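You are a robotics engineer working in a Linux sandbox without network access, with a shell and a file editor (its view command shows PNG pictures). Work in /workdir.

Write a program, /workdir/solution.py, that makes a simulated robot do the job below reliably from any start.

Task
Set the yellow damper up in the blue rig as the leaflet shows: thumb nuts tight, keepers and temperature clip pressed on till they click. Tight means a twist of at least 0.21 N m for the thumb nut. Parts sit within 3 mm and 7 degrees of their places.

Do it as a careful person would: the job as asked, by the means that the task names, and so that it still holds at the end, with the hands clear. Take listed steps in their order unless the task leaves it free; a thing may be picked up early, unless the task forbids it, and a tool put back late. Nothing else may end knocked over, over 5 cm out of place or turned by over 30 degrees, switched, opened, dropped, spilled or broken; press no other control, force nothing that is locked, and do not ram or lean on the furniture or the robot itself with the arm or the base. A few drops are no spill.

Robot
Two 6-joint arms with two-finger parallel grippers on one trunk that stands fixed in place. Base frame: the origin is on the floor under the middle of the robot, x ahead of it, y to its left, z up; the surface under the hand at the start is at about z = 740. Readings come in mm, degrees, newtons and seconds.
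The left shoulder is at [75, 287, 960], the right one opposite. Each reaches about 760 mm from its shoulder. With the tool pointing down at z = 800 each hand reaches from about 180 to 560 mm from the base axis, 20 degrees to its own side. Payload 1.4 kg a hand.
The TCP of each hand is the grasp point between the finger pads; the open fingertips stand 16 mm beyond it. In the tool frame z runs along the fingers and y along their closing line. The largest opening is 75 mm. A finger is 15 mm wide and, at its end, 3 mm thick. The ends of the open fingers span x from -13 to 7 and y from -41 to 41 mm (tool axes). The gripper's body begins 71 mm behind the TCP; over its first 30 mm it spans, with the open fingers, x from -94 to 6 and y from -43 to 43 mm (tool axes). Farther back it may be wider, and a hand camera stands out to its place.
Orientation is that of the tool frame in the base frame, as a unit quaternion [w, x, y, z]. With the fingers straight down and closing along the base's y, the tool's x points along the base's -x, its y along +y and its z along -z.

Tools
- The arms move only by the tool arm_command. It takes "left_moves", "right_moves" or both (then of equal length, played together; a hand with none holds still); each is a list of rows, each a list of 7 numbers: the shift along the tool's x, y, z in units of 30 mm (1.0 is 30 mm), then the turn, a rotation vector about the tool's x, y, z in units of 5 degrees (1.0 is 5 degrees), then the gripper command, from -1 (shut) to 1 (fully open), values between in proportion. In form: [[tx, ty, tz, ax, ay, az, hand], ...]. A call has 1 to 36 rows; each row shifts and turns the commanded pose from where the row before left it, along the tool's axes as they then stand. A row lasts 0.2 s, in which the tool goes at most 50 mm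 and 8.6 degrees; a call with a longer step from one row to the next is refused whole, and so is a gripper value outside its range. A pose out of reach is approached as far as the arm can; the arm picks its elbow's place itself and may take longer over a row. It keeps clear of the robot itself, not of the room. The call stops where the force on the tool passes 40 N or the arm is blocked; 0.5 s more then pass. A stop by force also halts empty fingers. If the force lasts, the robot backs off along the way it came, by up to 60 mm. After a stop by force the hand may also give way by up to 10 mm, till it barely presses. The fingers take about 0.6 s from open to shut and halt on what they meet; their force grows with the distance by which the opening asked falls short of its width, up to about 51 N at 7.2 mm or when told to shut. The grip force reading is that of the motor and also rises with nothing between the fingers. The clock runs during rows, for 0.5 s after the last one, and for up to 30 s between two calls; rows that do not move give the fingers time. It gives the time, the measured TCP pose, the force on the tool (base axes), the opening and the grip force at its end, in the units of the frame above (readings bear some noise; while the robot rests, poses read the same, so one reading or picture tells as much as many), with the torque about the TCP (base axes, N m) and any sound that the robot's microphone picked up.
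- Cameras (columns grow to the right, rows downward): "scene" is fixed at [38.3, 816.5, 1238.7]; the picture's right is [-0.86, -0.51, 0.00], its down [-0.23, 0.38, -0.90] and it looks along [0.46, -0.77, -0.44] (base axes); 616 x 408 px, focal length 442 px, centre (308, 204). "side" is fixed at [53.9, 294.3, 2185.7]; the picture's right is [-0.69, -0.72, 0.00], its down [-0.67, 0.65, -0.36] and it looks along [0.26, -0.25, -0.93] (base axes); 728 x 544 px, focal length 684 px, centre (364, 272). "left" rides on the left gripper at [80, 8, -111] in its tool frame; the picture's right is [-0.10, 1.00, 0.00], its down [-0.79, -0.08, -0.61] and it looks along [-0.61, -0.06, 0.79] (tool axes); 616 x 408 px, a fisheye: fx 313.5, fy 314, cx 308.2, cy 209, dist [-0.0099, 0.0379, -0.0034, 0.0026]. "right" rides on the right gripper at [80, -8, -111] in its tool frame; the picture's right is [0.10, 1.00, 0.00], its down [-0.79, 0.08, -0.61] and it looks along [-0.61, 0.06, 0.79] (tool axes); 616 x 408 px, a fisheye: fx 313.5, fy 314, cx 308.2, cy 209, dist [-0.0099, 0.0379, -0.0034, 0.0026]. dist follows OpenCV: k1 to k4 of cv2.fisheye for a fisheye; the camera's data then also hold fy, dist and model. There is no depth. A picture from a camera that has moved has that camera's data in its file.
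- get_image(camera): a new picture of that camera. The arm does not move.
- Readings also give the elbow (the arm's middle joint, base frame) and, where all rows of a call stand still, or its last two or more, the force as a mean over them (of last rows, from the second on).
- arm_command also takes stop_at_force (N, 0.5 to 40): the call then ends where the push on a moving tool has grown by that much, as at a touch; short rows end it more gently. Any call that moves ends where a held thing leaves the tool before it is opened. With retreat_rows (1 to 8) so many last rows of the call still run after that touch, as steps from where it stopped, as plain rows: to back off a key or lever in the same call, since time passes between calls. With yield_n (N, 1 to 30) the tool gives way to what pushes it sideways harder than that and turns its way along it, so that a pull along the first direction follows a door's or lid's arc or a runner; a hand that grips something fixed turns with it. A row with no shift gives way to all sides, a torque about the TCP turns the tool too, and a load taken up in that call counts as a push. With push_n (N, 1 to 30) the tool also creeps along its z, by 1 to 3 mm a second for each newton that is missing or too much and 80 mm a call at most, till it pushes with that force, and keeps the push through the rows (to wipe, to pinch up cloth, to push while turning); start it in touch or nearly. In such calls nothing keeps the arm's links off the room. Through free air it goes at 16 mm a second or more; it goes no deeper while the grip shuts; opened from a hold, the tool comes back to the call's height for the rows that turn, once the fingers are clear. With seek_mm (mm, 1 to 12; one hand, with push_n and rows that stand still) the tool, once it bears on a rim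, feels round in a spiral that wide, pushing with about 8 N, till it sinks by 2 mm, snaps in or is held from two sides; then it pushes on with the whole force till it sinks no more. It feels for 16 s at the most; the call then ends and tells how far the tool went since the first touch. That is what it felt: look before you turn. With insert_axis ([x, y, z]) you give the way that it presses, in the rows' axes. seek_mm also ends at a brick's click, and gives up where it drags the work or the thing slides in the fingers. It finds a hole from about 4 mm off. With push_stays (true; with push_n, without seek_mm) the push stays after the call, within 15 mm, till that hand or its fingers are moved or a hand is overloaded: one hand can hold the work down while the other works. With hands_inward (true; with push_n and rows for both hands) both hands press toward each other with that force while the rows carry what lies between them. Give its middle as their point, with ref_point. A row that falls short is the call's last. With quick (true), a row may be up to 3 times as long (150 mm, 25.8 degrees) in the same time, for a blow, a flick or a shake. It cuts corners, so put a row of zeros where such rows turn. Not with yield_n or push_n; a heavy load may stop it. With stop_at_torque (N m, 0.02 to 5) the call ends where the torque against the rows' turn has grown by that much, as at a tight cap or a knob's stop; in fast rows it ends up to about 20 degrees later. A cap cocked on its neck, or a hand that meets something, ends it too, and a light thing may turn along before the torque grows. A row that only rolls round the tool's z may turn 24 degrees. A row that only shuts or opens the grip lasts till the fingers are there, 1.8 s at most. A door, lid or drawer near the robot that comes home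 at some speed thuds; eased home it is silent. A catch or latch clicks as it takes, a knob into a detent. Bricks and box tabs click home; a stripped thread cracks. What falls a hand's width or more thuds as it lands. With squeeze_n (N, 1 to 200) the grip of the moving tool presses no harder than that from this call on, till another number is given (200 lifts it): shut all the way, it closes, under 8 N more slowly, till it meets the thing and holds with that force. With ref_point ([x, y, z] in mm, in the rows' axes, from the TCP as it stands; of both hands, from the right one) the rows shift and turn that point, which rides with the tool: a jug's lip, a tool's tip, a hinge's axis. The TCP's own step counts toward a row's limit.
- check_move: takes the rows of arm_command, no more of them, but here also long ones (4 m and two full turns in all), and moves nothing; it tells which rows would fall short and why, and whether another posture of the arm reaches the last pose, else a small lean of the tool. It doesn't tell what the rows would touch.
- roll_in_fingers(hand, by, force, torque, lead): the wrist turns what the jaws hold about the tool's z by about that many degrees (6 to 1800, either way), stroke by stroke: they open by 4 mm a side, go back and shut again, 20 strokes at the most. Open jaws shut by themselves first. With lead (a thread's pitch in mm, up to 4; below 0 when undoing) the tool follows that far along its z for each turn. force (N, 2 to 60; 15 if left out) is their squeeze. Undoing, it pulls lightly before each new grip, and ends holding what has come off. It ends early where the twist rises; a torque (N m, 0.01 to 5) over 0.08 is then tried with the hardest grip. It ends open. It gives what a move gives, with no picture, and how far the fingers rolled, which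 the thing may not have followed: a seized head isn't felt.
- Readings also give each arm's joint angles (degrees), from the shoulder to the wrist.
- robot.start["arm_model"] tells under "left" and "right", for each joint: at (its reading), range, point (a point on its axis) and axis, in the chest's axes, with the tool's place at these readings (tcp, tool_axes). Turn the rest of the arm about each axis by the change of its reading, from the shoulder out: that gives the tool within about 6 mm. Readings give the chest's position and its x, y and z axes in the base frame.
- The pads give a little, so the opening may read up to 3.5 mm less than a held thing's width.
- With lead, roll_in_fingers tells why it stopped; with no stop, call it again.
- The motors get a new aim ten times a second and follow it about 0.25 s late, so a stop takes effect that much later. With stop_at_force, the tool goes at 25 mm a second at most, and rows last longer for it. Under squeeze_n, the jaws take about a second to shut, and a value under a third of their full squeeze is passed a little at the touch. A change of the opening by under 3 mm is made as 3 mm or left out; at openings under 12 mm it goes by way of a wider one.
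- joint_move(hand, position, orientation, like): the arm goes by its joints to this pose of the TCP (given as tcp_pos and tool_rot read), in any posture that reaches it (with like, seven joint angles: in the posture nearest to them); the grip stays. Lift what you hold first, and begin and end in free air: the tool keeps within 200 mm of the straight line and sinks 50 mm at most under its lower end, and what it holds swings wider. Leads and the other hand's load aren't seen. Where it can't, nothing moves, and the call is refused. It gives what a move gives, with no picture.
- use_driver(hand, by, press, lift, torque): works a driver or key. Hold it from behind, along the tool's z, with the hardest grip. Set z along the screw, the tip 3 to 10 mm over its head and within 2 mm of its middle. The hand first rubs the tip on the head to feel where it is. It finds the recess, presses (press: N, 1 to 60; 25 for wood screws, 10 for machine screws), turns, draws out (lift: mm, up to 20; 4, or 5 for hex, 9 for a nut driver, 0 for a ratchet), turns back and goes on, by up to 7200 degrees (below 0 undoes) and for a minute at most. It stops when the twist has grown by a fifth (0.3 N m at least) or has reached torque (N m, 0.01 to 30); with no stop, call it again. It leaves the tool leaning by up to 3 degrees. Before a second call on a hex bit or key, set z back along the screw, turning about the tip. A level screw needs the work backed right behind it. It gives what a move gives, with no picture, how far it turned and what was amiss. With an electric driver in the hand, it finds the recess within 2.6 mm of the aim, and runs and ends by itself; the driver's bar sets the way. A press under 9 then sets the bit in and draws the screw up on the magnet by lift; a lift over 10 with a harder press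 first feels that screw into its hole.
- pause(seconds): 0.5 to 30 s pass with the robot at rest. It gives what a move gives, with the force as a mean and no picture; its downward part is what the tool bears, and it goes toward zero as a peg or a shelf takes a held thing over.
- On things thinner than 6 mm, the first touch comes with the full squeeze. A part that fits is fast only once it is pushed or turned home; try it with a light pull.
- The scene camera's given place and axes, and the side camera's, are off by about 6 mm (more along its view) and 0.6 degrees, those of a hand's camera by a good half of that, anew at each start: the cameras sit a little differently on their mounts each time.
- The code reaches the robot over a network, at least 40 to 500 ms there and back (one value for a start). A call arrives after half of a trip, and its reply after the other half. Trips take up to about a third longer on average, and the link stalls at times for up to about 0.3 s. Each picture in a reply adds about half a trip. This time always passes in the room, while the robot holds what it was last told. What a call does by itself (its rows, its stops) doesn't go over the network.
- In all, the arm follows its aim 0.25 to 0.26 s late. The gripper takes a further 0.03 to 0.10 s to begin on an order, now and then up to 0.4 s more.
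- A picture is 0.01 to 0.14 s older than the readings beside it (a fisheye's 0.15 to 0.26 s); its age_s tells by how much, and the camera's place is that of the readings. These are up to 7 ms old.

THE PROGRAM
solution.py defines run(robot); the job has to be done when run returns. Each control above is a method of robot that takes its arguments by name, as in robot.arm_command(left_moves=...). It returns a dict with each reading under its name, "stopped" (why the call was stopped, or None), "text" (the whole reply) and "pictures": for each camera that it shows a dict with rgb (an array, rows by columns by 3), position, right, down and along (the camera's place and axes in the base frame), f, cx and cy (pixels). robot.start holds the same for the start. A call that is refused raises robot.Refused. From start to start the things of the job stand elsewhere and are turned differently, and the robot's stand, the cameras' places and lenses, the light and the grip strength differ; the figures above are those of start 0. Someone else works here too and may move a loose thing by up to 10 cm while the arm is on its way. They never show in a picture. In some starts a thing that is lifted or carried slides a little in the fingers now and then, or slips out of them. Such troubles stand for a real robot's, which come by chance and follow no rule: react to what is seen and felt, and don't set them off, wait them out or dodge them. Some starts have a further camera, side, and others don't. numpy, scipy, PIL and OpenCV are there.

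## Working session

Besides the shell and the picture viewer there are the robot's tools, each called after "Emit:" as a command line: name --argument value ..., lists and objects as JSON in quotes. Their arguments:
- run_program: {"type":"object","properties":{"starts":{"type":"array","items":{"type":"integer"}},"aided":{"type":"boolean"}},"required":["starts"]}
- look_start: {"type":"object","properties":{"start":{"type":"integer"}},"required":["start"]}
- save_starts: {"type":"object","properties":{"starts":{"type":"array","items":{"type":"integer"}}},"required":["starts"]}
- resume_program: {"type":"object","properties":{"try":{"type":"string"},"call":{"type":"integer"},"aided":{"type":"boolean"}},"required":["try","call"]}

Start 0 reads:
time_s: 0.0
left_tcp_pos: [255.5, 90.8, 1000.8]
left_tool_rot: [-0.003, 0.004, 1.0, -0.006]
left_ft_force: [0.7, -0.1, 1.2]
left_wrist_torque: [-0.04, 0.01, -0.04]
left_grip_width: 75.0
left_finger_force: 0.1
left_joint angles: [40.8, 10.0, 0.0, 89.0, 80.7, 89.3, 40.3]
left_elbow: [109.9, 257.0, 1220.0]
right_tcp_pos: [252.9, -478.7, 999.0]
right_tool_rot: [-0.002, 0.003, 1.0, -0.005]
right_ft_force: [-0.4, -0.1, -0.1]
right_wrist_torque: [0.0, 0.03, 0.03]
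right_grip_width: 75.0
right_finger_force: 0.1
right_joint angles: [-36.7, 5.2, 0.0, 94.9, 79.6, 90.6, -36.3]
right_elbow: [95.1, -325.9, 1223.0]
chest position: [0.1, -0.0, 959.9]
chest axes: [[1.0, -0.0002, 0.0], [0.0002, 1.0, 0.0], [0.0, 0.0, 1.0]]
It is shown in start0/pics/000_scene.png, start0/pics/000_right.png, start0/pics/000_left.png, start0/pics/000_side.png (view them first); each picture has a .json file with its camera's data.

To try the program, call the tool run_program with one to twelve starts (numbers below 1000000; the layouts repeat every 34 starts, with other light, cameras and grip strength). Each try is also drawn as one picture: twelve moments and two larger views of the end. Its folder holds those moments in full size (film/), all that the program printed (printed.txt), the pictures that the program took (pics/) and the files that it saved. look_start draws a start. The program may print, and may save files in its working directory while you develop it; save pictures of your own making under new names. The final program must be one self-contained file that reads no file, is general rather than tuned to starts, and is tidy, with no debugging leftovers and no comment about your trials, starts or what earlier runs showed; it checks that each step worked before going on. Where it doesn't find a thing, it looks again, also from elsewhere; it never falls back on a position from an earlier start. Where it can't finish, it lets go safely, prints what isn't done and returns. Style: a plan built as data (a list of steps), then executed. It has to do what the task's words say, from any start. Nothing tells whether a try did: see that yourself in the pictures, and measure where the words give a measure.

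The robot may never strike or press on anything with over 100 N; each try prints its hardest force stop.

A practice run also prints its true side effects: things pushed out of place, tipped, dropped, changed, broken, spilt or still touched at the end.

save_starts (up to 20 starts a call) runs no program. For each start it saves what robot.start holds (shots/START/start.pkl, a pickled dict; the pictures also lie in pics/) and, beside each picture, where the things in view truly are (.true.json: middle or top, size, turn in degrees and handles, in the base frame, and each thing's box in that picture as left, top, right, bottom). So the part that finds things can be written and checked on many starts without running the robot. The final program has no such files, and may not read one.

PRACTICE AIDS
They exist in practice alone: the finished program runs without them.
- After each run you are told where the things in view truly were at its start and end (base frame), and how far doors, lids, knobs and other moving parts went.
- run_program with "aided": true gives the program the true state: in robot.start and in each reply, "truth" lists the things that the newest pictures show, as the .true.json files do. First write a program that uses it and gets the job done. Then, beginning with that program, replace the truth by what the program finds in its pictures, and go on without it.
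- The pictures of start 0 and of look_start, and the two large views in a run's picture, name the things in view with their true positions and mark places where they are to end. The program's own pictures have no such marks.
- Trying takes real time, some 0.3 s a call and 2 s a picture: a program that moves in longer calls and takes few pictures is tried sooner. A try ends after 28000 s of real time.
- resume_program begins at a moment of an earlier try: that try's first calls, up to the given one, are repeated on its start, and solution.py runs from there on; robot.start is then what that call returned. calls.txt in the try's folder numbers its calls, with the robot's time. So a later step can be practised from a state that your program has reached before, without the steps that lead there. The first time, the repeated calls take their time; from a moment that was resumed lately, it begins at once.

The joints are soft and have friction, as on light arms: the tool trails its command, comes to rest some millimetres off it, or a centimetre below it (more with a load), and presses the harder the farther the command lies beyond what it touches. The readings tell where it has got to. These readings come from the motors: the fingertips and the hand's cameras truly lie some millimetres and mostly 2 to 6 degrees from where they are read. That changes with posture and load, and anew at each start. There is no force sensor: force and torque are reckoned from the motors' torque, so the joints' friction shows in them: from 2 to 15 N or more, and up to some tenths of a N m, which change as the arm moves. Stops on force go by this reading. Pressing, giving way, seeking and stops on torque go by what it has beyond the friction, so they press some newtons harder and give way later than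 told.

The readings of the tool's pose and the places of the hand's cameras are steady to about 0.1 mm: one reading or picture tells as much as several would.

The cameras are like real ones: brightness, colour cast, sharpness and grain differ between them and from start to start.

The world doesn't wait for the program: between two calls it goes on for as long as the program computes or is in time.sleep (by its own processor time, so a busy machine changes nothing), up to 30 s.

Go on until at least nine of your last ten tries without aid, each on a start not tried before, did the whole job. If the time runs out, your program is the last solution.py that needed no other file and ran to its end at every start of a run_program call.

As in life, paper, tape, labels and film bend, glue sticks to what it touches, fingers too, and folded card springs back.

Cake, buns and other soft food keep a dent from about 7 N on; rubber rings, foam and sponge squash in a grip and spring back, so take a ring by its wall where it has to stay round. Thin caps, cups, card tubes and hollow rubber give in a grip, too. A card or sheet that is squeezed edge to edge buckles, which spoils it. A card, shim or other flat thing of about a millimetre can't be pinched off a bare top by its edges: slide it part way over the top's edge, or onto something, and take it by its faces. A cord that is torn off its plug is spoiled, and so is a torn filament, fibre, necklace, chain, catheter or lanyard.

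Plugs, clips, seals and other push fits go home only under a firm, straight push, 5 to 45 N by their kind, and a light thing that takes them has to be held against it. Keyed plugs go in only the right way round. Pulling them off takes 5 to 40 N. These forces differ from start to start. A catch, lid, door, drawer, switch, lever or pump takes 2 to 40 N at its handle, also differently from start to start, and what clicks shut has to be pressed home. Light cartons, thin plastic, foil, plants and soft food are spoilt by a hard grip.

```bash
cd /workdir; ls -laR . | head -60; cat start0/pics/*.json; nproc; free -g; python3 --version
```

```text
.:
total 16
drwxr-xr-x  4 agent agent 4096 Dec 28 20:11 .
drwxr-xr-x 22 root  root  4096 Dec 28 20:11 ..
drwxr-xr-x  2 agent agent 4096 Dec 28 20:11 pics
drwxr-xr-x  3 agent agent 4096 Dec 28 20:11 start0

./pics:
total 8
drwxr-xr-x 2 agent agent 4096 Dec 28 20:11 .
drwxr-xr-x 4 agent agent 4096 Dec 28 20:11 ..

./start0:
total 12
drwxr-xr-x 3 agent agent 4096 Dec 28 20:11 .
drwxr-xr-x 4 agent agent 4096 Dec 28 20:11 ..
drwxr-xr-x 2 agent agent 4096 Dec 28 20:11 pics

./start0/pics:
total 1804
drwxr-xr-x 2 agent agent   4096 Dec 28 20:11 .
drwxr-xr-x 3 agent agent   4096 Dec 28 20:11 ..
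-rw-r--r-- 1 agent agent    274 Jan  1  1970 000_left.json
-rw-r--r-- 1 agent agent 363632 Jan  1  1970 000_left.png
-rw-r--r-- 1 agent agent    274 Jan  1  1970 000_right.json
-rw-r--r-- 1 agent agent 392792 Jan  1  1970 000_right.png
-rw-r--r-- 1 agent agent    196 Jan  1  1970 000_scene.json
-rw-r--r-- 1 agent agent 384241 Jan  1  1970 000_scene.png
-rw-r--r-- 1 agent agent    195 Jan  1  1970 000_side.json
-rw-r--r-- 1 agent agent 679350 Jan  1  1970 000_side.png
{"position": [175.8, 99.8, 1111.7], "right": [0.1063, 0.9942, -0.0135], "down": [0.7898, -0.0761, 0.6086], "along": [0.6041, -0.0753, -0.7934], "f": 313.5, "cx": 308.2, "cy": 209.0, "fy": 314.0, "dist": [-0.0099, 0.0379, -0.0034, 0.0026], "model": "fisheye", "age_s": 0.224}{"position": [172.0, -483.8, 1110.7], "right": [-0.0914, 0.9957, -0.011], "down": [0.7896, 0.0792, 0.6086], "along": [0.6069, 0.0469, -0.7934], "f": 313.5, "cx": 308.2, "cy": 209.0, "fy": 314.0, "dist": [-0.0099, 0.0379, -0.0034, 0.0026], "model": "fisheye", "age_s": 0.179}{"position": [38.3, 816.5, 1238.7], "right": [-0.8598, -0.5106, 0.0], "down": [-0.2255, 0.3796, -0.8972], "along": [0.4582, -0.7715, -0.4415], "f": 442.5, "cx": 308.0, "cy": 204.0, "age_s": 0.053}{"position": [53.9, 294.3, 2185.7], "right": [-0.6922, -0.7217, 0.0], "down": [-0.6742, 0.6466, -0.357], "along": [0.2576, -0.2471, -0.9341], "f": 684.4, "cx": 364.0, "cy": 272.0, "age_s": 0.073}2
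               total        used        free      shared  buff/cache   available
Mem:               3           0           3           0           0           3
Swap:              0           0           0
Python 3.13.15
```

View /workdir/start0/pics/000_scene.png

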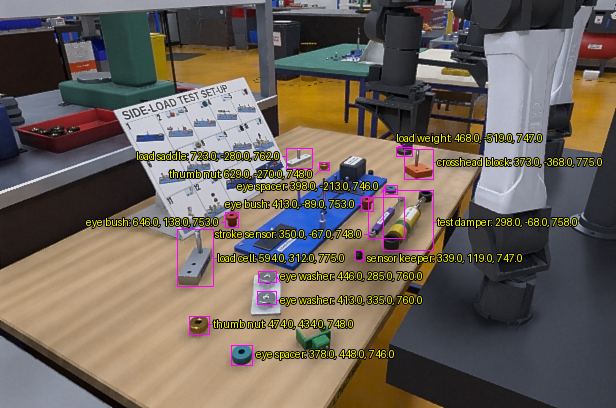

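View /workdir/start0/pics/000_right.png

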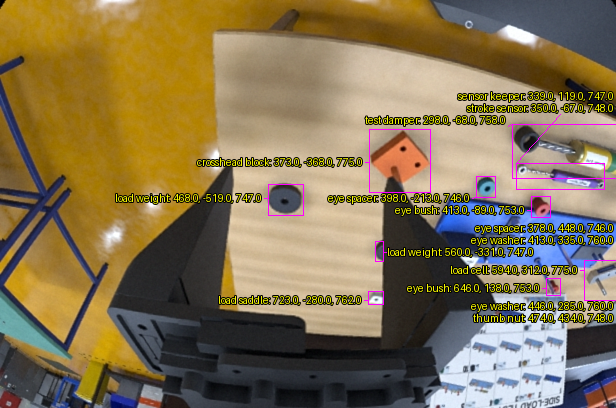

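View /workdir/start0/pics/000_left.png

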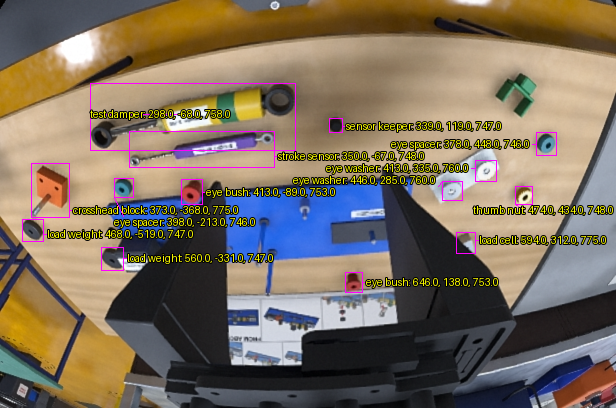

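View /workdir/start0/pics/000_side.png

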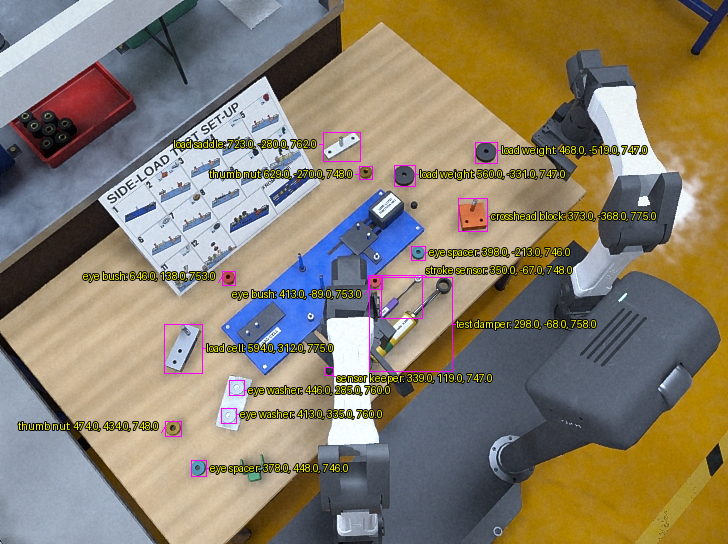

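Emit:
save_starts --starts '[0,1,2,3,4,5,6,7,8,9,10,11,12,13,14,15,16,17,18,19]'

```text
shots/0: start.pkl, pics/000_scene.true.json, pics/000_right.true.json, pics/000_left.true.json, pics/000_side.true.json
shots/1: start.pkl, pics/000_scene.true.json, pics/000_right.true.json, pics/000_left.true.json, pics/000_side.true.json
shots/2: start.pkl, pics/000_scene.true.json, pics/000_right.true.json, pics/000_left.true.json, pics/000_side.true.json
shots/3: start.pkl, pics/000_scene.true.json, pics/000_right.true.json, pics/000_left.true.json, pics/000_side.true.json
shots/4: start.pkl, pics/000_scene.true.json, pics/000_right.true.json, pics/000_left.true.json, pics/000_side.true.json
shots/5: start.pkl, pics/000_scene.true.json, pics/000_right.true.json, pics/000_left.true.json, pics/000_side.true.json
shots/6: start.pkl, pics/000_scene.true.json, pics/000_right.true.json, pics/000_left.true.json, pics/000_side.true.json
shots/7: start.pkl, pics/000_scene.true.json, pics/000_right.true.json, pics/000_left.true.json, pics/000_side.true.json
shots/8: start.pkl, pics/000_scene.true.json, pics/000_right.true.json, pics/000_left.true.json, pics/000_side.true.json
shots/9: start.pkl, pics/000_scene.true.json, pics/000_right.true.json, pics/000_left.true.json, pics/000_side.true.json
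shots/10: start.pkl, pics/000_scene.true.json, pics/000_right.true.json, pics/000_left.true.json, pics/000_side.true.json
shots/11: start.pkl, pics/000_scene.true.json, pics/000_right.true.json, pics/000_left.true.json, pics/000_side.true.json
shots/12: start.pkl, pics/000_scene.true.json, pics/000_right.true.json, pics/000_left.true.json, pics/000_side.true.json
shots/13: start.pkl, pics/000_scene.true.json, pics/000_right.true.json, pics/000_left.true.json, pics/000_side.true.json
shots/14: start.pkl, pics/000_scene.true.json, pics/000_right.true.json, pics/000_left.true.json, pics/000_side.true.json
shots/15: start.pkl, pics/000_scene.true.json, pics/000_right.true.json, pics/000_left.true.json, pics/000_side.true.json
shots/16: start.pkl, pics/000_scene.true.json, pics/000_right.true.json, pics/000_left.true.json, pics/000_side.true.json
shots/17: start.pkl, pics/000_scene.true.json, pics/000_right.true.json, pics/000_left.true.json, pics/000_side.true.json
shots/18: start.pkl, pics/000_scene.true.json, pics/000_right.true.json, pics/000_left.true.json, pics/000_side.true.json
shots/19: start.pkl, pics/000_scene.true.json, pics/000_right.true.json, pics/000_left.true.json, pics/000_side.true.json
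```

Emit:
save_starts --starts '[20,21,22,23,24,25,26,27,28,29,30,31,32,33,34,35,36,37,38,39]'

```text
shots/20: start.pkl, pics/000_scene.true.json, pics/000_right.true.json, pics/000_left.true.json, pics/000_side.true.json
shots/21: start.pkl, pics/000_scene.true.json, pics/000_right.true.json, pics/000_left.true.json, pics/000_side.true.json
shots/22: start.pkl, pics/000_scene.true.json, pics/000_right.true.json, pics/000_left.true.json, pics/000_side.true.json
shots/23: start.pkl, pics/000_scene.true.json, pics/000_right.true.json, pics/000_left.true.json, pics/000_side.true.json
shots/24: start.pkl, pics/000_scene.true.json, pics/000_right.true.json, pics/000_left.true.json, pics/000_side.true.json
shots/25: start.pkl, pics/000_scene.true.json, pics/000_right.true.json, pics/000_left.true.json, pics/000_side.true.json
shots/26: start.pkl, pics/000_scene.true.json, pics/000_right.true.json, pics/000_left.true.json, pics/000_side.true.json
shots/27: start.pkl, pics/000_scene.true.json, pics/000_right.true.json, pics/000_left.true.json, pics/000_side.true.json
shots/28: start.pkl, pics/000_scene.true.json, pics/000_right.true.json, pics/000_left.true.json, pics/000_side.true.json
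shots/29: start.pkl, pics/000_scene.true.json, pics/000_right.true.json, pics/000_left.true.json, pics/000_side.true.json
shots/30: start.pkl, pics/000_scene.true.json, pics/000_right.true.json, pics/000_left.true.json, pics/000_side.true.json
shots/31: start.pkl, pics/000_scene.true.json, pics/000_right.true.json, pics/000_left.true.json, pics/000_side.true.json
shots/32: start.pkl, pics/000_scene.true.json, pics/000_right.true.json, pics/000_left.true.json, pics/000_side.true.json
shots/33: start.pkl, pics/000_scene.true.json, pics/000_right.true.json, pics/000_left.true.json, pics/000_side.true.json
shots/34: start.pkl, pics/000_scene.true.json, pics/000_right.true.json, pics/000_left.true.json, pics/000_side.true.json
shots/35: start.pkl, pics/000_scene.true.json, pics/000_right.true.json, pics/000_left.true.json, pics/000_side.true.json
shots/36: start.pkl, pics/000_scene.true.json, pics/000_right.true.json, pics/000_left.true.json, pics/000_side.true.json
shots/37: start.pkl, pics/000_scene.true.json, pics/000_right.true.json, pics/000_left.true.json, pics/000_side.true.json
shots/38: start.pkl, pics/000_scene.true.json, pics/000_right.true.json, pics/000_left.true.json, pics/000_side.true.json
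shots/39: start.pkl, pics/000_scene.true.json, pics/000_right.true.json, pics/000_left.true.json, pics/000_side.true.json
```

```bash
cd /workdir; ls -la shots/0 shots/0/pics; cat shots/0/pics/000_side.true.json; echo; python3 -c "
import pickle
d=pickle.load(open('shots/0/start.pkl','rb'))
for k,v in d.items():
    if k=='pictures':
        for c,p in v.items(): print(c,{a:(b if a!='rgb' else b.shape) for a,b in p.items()})
    else: print(k,repr(v))
"; pip list 2>/dev/null
```

```text
shots/0:
total 3388
drwxr-xr-x  3 agent agent    4096 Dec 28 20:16 .
drwxr-xr-x 42 agent agent    4096 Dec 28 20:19 ..
drwxr-xr-x  2 agent agent    4096 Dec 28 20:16 pics
-rw-r--r--  1 agent agent 3455314 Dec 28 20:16 start.pkl

shots/0/pics:
total 1824
drwxr-xr-x 2 agent agent   4096 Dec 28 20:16 .
drwxr-xr-x 3 agent agent   4096 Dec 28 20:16 ..
-rw-r--r-- 1 agent agent    274 Jan  1  1970 000_left.json
-rw-r--r-- 1 agent agent 357888 Jan  1  1970 000_left.png
-rw-r--r-- 1 agent agent   2679 Jan  1  1970 000_left.true.json
-rw-r--r-- 1 agent agent    274 Jan  1  1970 000_right.json
-rw-r--r-- 1 agent agent 390435 Jan  1  1970 000_right.png
-rw-r--r-- 1 agent agent   2714 Jan  1  1970 000_right.true.json
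-rw-r--r-- 1 agent agent    196 Jan  1  1970 000_scene.json
-rw-r--r-- 1 agent agent 376354 Jan  1  1970 000_scene.png
-rw-r--r-- 1 agent agent   2714 Jan  1  1970 000_scene.true.json
-rw-r--r-- 1 agent agent    195 Jan  1  1970 000_side.json
-rw-r--r-- 1 agent agent 693349 Jan  1  1970 000_side.png
-rw-r--r-- 1 agent agent   2743 Jan  1  1970 000_side.true.json
{"time_s": 0.0, "things": [{"name": "load cell", "centre": [594.0, 312.0, 775.0], "size": [98.0, 36.0, 71.0], "yaw": -65.0, "tilt": 0, "foot_top_z": [740.0, 811.0], "box": [164, 324, 202, 373]}, {"name": "crosshead block", "centre": [373.0, -368.0, 775.0], "size": [59.0, 56.0, 71.0], "yaw": 142.0, "tilt": 0, "foot_top_z": [740.0, 811.0], "box": [458, 198, 487, 231]}, {"name": "test damper", "centre": [298.0, -68.0, 758.0], "size": [284.0, 36.0, 36.0], "yaw": -89.0, "tilt": 0, "foot_top_z": [740.0, 776.0], "box": [369, 277, 452, 371]}, {"name": "eye spacer", "centre": [378.0, 448.0, 746.0], "size": [30.0, 30.0, 12.0], "yaw": 140.0, "tilt": 0, "foot_top_z": [740.0, 752.0], "box": [191, 460, 206, 476]}, {"name": "eye bush", "centre": [646.0, 138.0, 753.0], "size": [29.0, 29.0, 27.0], "yaw": 30.0, "tilt": 0, "foot_top_z": [740.0, 767.0], "box": [222, 271, 235, 285]}, {"name": "eye washer", "centre": [413.0, 335.0, 760.0], "size": [32.0, 32.0, 3.0], "yaw": -57.0, "tilt": 0, "foot_top_z": [759.0, 762.0], "box": [221, 408, 236, 423]}, {"name": "load weight", "centre": [560.0, -331.0, 747.0], "size": [50.0, 50.0, 14.0], "yaw": 106.0, "tilt": 0, "foot_top_z": [740.0, 754.0], "box": [394, 165, 415, 186]}, {"name": "eye spacer", "centre": [398.0, -213.0, 746.0], "size": [30.0, 30.0, 12.0], "yaw": -94.0, "tilt": 0, "foot_top_z": [740.0, 752.0], "box": [411, 246, 425, 260]}, {"name": "eye bush", "centre": [413.0, -89.0, 753.0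], "size": [29.0, 29.0, 27.0], "yaw": -24.0, "tilt": 0, "foot_top_z": [740.0, 767.0], "box": [368, 275, 382, 289]}, {"name": "eye washer", "centre": [446.0, 285.0, 760.0], "size": [32.0, 32.0, 3.0], "yaw": -57.0, "tilt": 0, "foot_top_z": [759.0, 762.0], "box": [229, 380, 244, 395]}, {"name": "load weight", "centre": [468.0, -519.0, 747.0], "size": [50.0, 50.0, 14.0], "yaw": 161.0, "tilt": 0, "foot_top_z": [740.0, 754.0], "box": [475, 142, 497, 163]}, {"name": "stroke sensor", "centre": [350.0, -67.0, 748.0], "size": [216.0, 16.0, 16.0], "yaw": -88.0, "tilt": 0, "foot_top_z": [740.0, 756.0], "box": [381, 275, 422, 318]}, {"name": "load saddle", "centre": [723.0, -280.0, 762.0], "size": [26.0, 92.0, 45.0], "yaw": 171.0, "tilt": 0, "foot_top_z": [740.0, 785.0], "box": [323, 132, 360, 161]}, {"name": "thumb nut", "centre": [474.0, 434.0, 748.0], "size": [30.0, 30.0, 16.0], "yaw": 126.0, "tilt": 0, "foot_top_z": [740.0, 756.0], "box": [165, 421, 181, 436]}, {"name": "sensor keeper", "centre": [339.0, 119.0, 747.0], "size": [16.0, 16.0, 15.0], "yaw": -66.0, "tilt": 0, "foot_top_z": [740.0, 755.0], "box": [325, 367, 333, 375]}, {"name": "thumb nut", "centre": [629.0, -270.0, 748.0], "size": [30.0, 30.0, 16.0], "yaw": 53.0, "tilt": 0, "foot_top_z": [740.0, 756.0], "box": [359, 166, 372, 179]}]}
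stopped None
text 'time_s: 0.0\nleft_tcp_pos: [255.5, 90.8, 1000.8]\nleft_tool_rot: [-0.003, 0.004, 1.0, -0.006]\nleft_ft_force: [0.7, -0.1, 1.2]\nleft_wrist_torque: [-0.04, 0.01, -0.04]\nleft_grip_width: 75.0\nleft_finger_force: 0.1\nleft_joint angles: [40.8, 10.0, 0.0, 89.0, 80.7, 89.3, 40.3]\nleft_elbow: [109.9, 257.0, 1220.0]\nright_tcp_pos: [252.9, -478.7, 999.0]\nright_tool_rot: [-0.002, 0.003, 1.0, -0.005]\nright_ft_force: [-0.4, -0.1, -0.1]\nright_wrist_torque: [0.0, 0.03, 0.03]\nright_grip_width: 75.0\nright_finger_force: 0.1\nright_joint angles: [-36.7, 5.2, 0.0, 94.9, 79.6, 90.6, -36.3]\nright_elbow: [95.1, -325.9, 1223.0]\nchest position: [0.1, -0.0, 959.9]\nchest axes: [[1.0, -0.0002, 0.0], [0.0002, 1.0, 0.0], [0.0, 0.0, 1.0]]'
time_s 0.0
left_tcp_pos [255.5, 90.8, 1000.8]
left_tool_rot [-0.003, 0.004, 1.0, -0.006]
left_ft_force [0.7, -0.1, 1.2]
left_wrist_torque [-0.04, 0.01, -0.04]
left_grip_width 75.0
left_finger_force 0.1
left_joint angles [40.8, 10.0, 0.0, 89.0, 80.7, 89.3, 40.3]
left_elbow [109.9, 257.0, 1220.0]
right_tcp_pos [252.9, -478.7, 999.0]
right_tool_rot [-0.002, 0.003, 1.0, -0.005]
right_ft_force [-0.4, -0.1, -0.1]
right_wrist_torque [0.0, 0.03, 0.03]
right_grip_width 75.0
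right_finger_force 0.1
right_joint angles [-36.7, 5.2, 0.0, 94.9, 79.6, 90.6, -36.3]
right_elbow [95.1, -325.9, 1223.0]
chest position [0.1, -0.0, 959.9]
chest axes [[1.0, -0.0002, 0.0], [0.0002, 1.0, 0.0], [0.0, 0.0, 1.0]]
scene {'position': array([  38.3,  816.5, 1238.7]), 'right': array([-0.8598, -0.5106,  0.    ]), 'down': array([-0.2255,  0.3796, -0.8972]), 'along': array([ 0.4582, -0.7715, -0.4415]), 'f': 442.5, 'cx': 308.0, 'cy': 204.0, 'age_s': 0.053, 'rgb': (408, 616, 3)}
right {'position': array([ 172. , -483.8, 1110.7]), 'right': array([-0.0914,  0.9957, -0.011 ]), 'down': array([0.7896, 0.0792, 0.6086]), 'along': array([ 0.6069,  0.0469, -0.7934]), 'f': 313.5, 'cx': 308.2, 'cy': 209.0, 'fy': 314.0, 'dist': array([-0.0099,  0.0379, -0.0034,  0.0026]), 'model': 'fisheye', 'age_s': 0.179, 'rgb': (408, 616, 3)}
left {'position': array([ 175.8,   99.8, 1111.7]), 'right': array([ 0.1063,  0.9942, -0.0135]), 'down': array([ 0.7898, -0.0761,  0.6086]), 'along': array([ 0.6041, -0.0753, -0.7934]), 'f': 313.5, 'cx': 308.2, 'cy': 209.0, 'fy': 314.0, 'dist': array([-0.0099,  0.0379, -0.0034,  0.0026]), 'model': 'fisheye', 'age_s': 0.224, 'rgb': (408, 616, 3)}
side {'position': array([  53.9,  294.3, 2185.7]), 'right': array([-0.6922, -0.7217,  0.    ]), 'down': array([-0.6742,  0.6466, -0.357 ]), 'along': array([ 0.2576, -0.2471, -0.9341]), 'f': 684.4, 'cx': 364.0, 'cy': 272.0, 'age_s': 0.073, 'rgb': (544, 728, 3)}
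arm_model {'left': {'at': [40.79, 10.02, 0.0, 89.04, 80.7, 89.25, 40.28], 'range': [[-148.0, 173.0], [-88.0, 118.0], [0.0, 0.0], [2.0, 175.0], [-88.0, 88.0], [2.0, 178.0], [-118.0, 118.0]], 'point': [[60.0, 300.0, -40.9], [75.1, 286.9, 0.0], [75.1, 286.9, 0.0], [109.9, 256.9, 260.0], [300.2, 92.7, 280.6], [330.4, 66.7, 206.8], [300.3, 92.0, 171.3]], 'axis': [[0.0, 0.0, -1.0], [0.6533, 0.7571, 0.0], [0.0, 0.0, 0.0], [0.6533, 0.7571, 0.0], [0.6533, 0.7571, 0.0], [0.7571, -0.6533, 0.0041], [0.0054, 0.0126, 0.9999]], 'slides': [False, False, False, False, False, False, False], 'tcp': [255.6, 90.8, 40.6], 'tool_axes': [[-0.9999, 0.009, 0.0053], [0.0089, 0.9999, -0.0126], [-0.0054, -0.0126, -0.9999]]}, 'right': {'at': [-36.68, 5.22, 0.0, 94.91, 79.63, 90.61, -36.31], 'range': [[-148.0, 173.0], [-88.0, 118.0], [0.0, 0.0], [2.0, 175.0], [-88.0, 88.0], [2.0, 178.0], [-118.0, 118.0]], 'point': [[60.0, -300.0, -40.9], [76.1, -311.9, 0.0], [76.1, -311.9, 0.0], [95.3, -326.3, 262.9], [297.2, -476.7, 278.9], [329.1, -500.5, 205.0], [297.3, -477.3, 169.6]], 'axis': [[0.0, 0.0, 1.0], [0.5974, 0.802, 0.0], [0.0, 0.0, 0.0], [0.5974, 0.802, 0.0], [0.5974, 0.802, 0.0], [-0.802, 0.5974, -0.0041], [-0.003, -0.011, -0.9999]], 'slides': [False, False, False, False, False, False, False], 'tcp': [252.9, -478.4, 38.7], 'tool_axes': [[-1.0, 0.0066, 0.003], [0.0065, 0.9999, -0.011], [-0.003, -0.011, -0.9999]]}}
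```

```bash
cd /workdir; python3 -c "
import numpy, scipy, cv2, PIL
print(numpy.__version__, scipy.__version__, cv2.__version__, PIL.__version__)
import pkgutil
print([m.name for m in pkgutil.iter_modules() if 'site-packages' in str(m.module_finder)])
"; which gcc g++ cc clang; lscpu | head -30
mkdir -p v; python3 -c "
import cv2
im=cv2.imread('shots/0/pics/000_side.png')
c=im[60:420,80:520]
cv2.imwrite('v/a.png',cv2.resize(c,None,fx=3.5,fy=3.5,interpolation=cv2.INTER_CUBIC))
"
```

```text
2.3.5 1.16.1 4.12.0 12.3.0
['OpenGL', 'PIL', 'absl', 'etils', 'fsspec', 'glfw', 'importlib_resources', 'mujoco', 'numpy', 'scipy', 'typing_extensions', 'zipp']which: no gcc in (/usr/local/sbin:/usr/local/bin:/usr/sbin:/usr/bin:/sbin:/bin)
which: no g++ in (/usr/local/sbin:/usr/local/bin:/usr/sbin:/usr/bin:/sbin:/bin)
which: no cc in (/usr/local/sbin:/usr/local/bin:/usr/sbin:/usr/bin:/sbin:/bin)
which: no clang in (/usr/local/sbin:/usr/local/bin:/usr/sbin:/usr/bin:/sbin:/bin)
bash: lscpu: command not found
```

View /workdir/v/a.png

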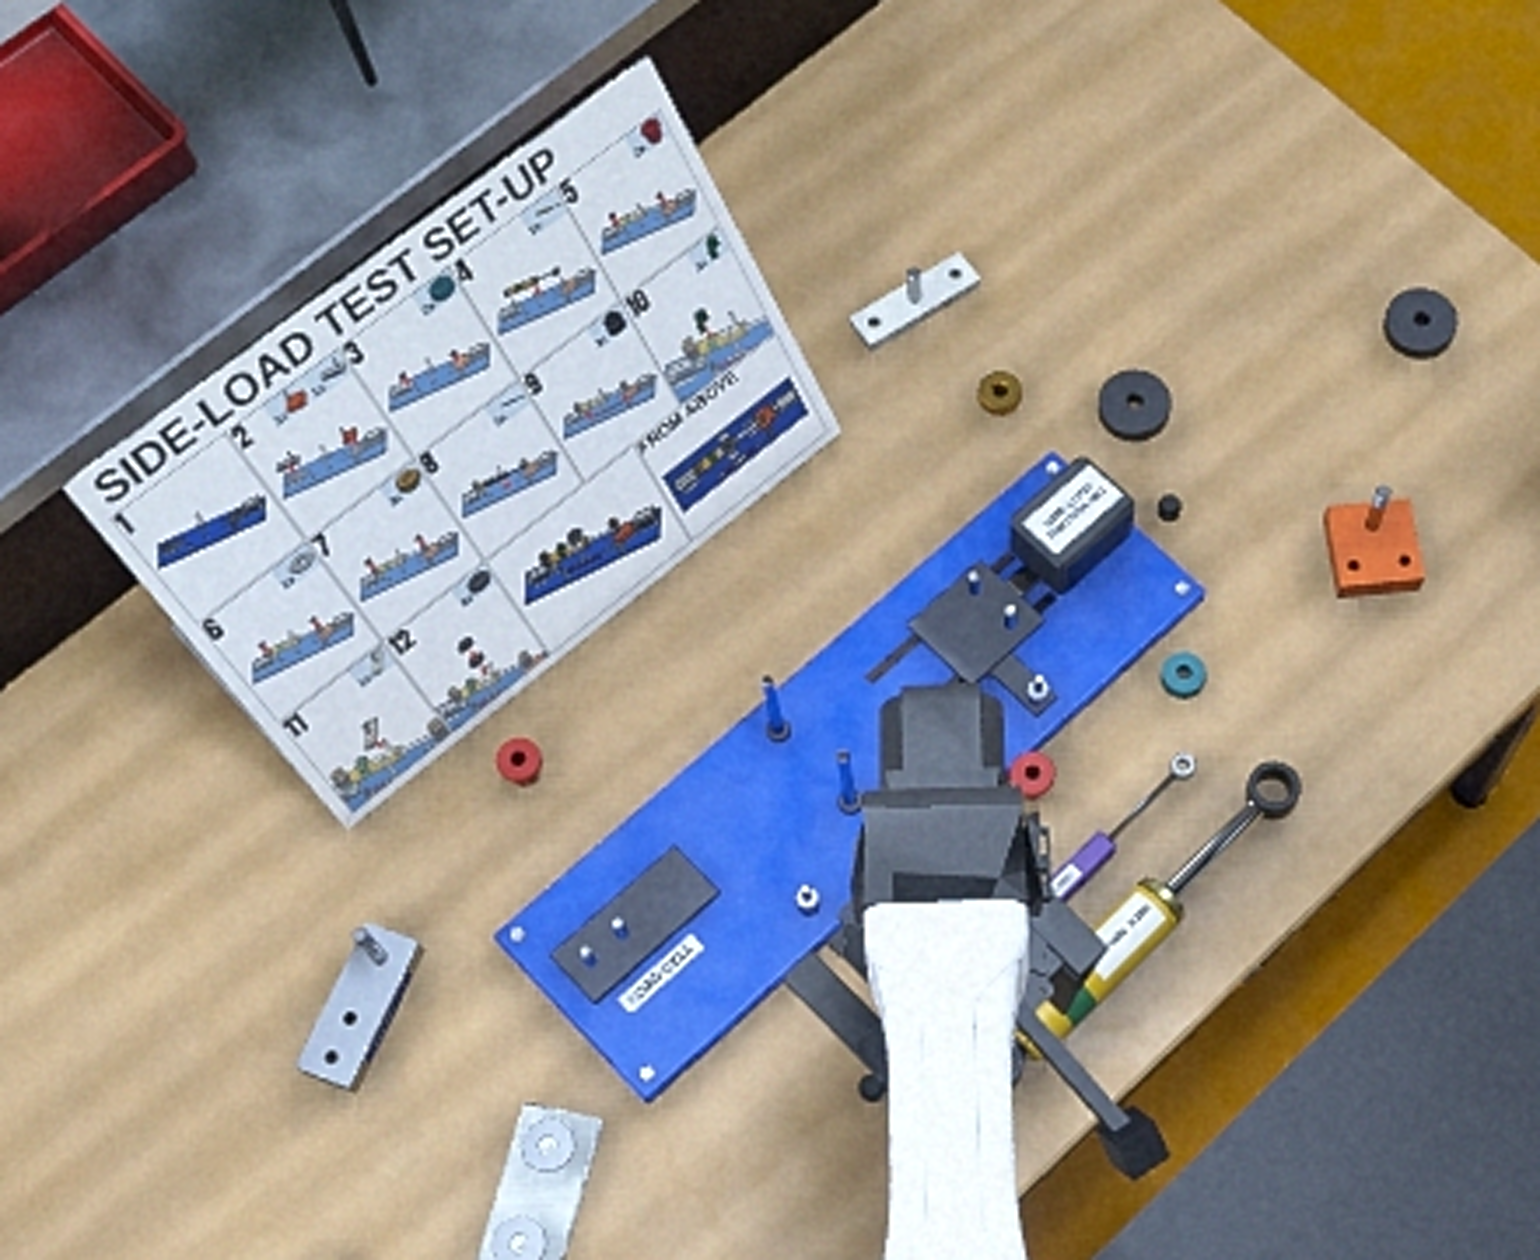

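```bash
cd /workdir; python3 -c "
import cv2, numpy as np
for k in range(2):
    ims=[cv2.imread(f'shots/{i}/pics/000_side.png') for i in range(1+6*k,7+6*k)]
    print([i.shape for i in ims])
    ims=[cv2.resize(i,(728,544)) for i in ims]
    cv2.imwrite(f'v/s{k}.png',np.vstack([np.hstack(ims[:3]),np.hstack(ims[3:])]))
"
python3 -c "
import pickle,json
for i in range(40):
    d=pickle.load(open(f'shots/{i}/start.pkl','rb'))
    print(i,[k for k in d if isinstance(d[k],dict) and 'rgb' in d[k]], d['left_tcp_pos'],d['right_tcp_pos'],d['scene']['position'],d['scene']['f'],d.get('side',{}).get('position'), d['chest position'], d['left']['f'],d['left']['cx'])
"
```

```text
[(544, 728, 3), (544, 728, 3), (544, 728, 3), (544, 728, 3), (544, 728, 3), (544, 728, 3)]
[(544, 728, 3), (544, 728, 3), (544, 728, 3), (544, 728, 3), (544, 728, 3), (544, 728, 3)]Traceback (most recent call last):
  File "<string>", line 5, in <module>
    print(i,[k for k in d if isinstance(d[k],dict) and 'rgb' in d[k]], d['left_tcp_pos'],d['right_tcp_pos'],d['scene']['position'],d['scene']['f'],d.get('side',{}).get('position'), d['chest position'], d['left']['f'],d['left']['cx'])
                                                                                                            ~^^^^^^^^^
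KeyError: 'scene'
```

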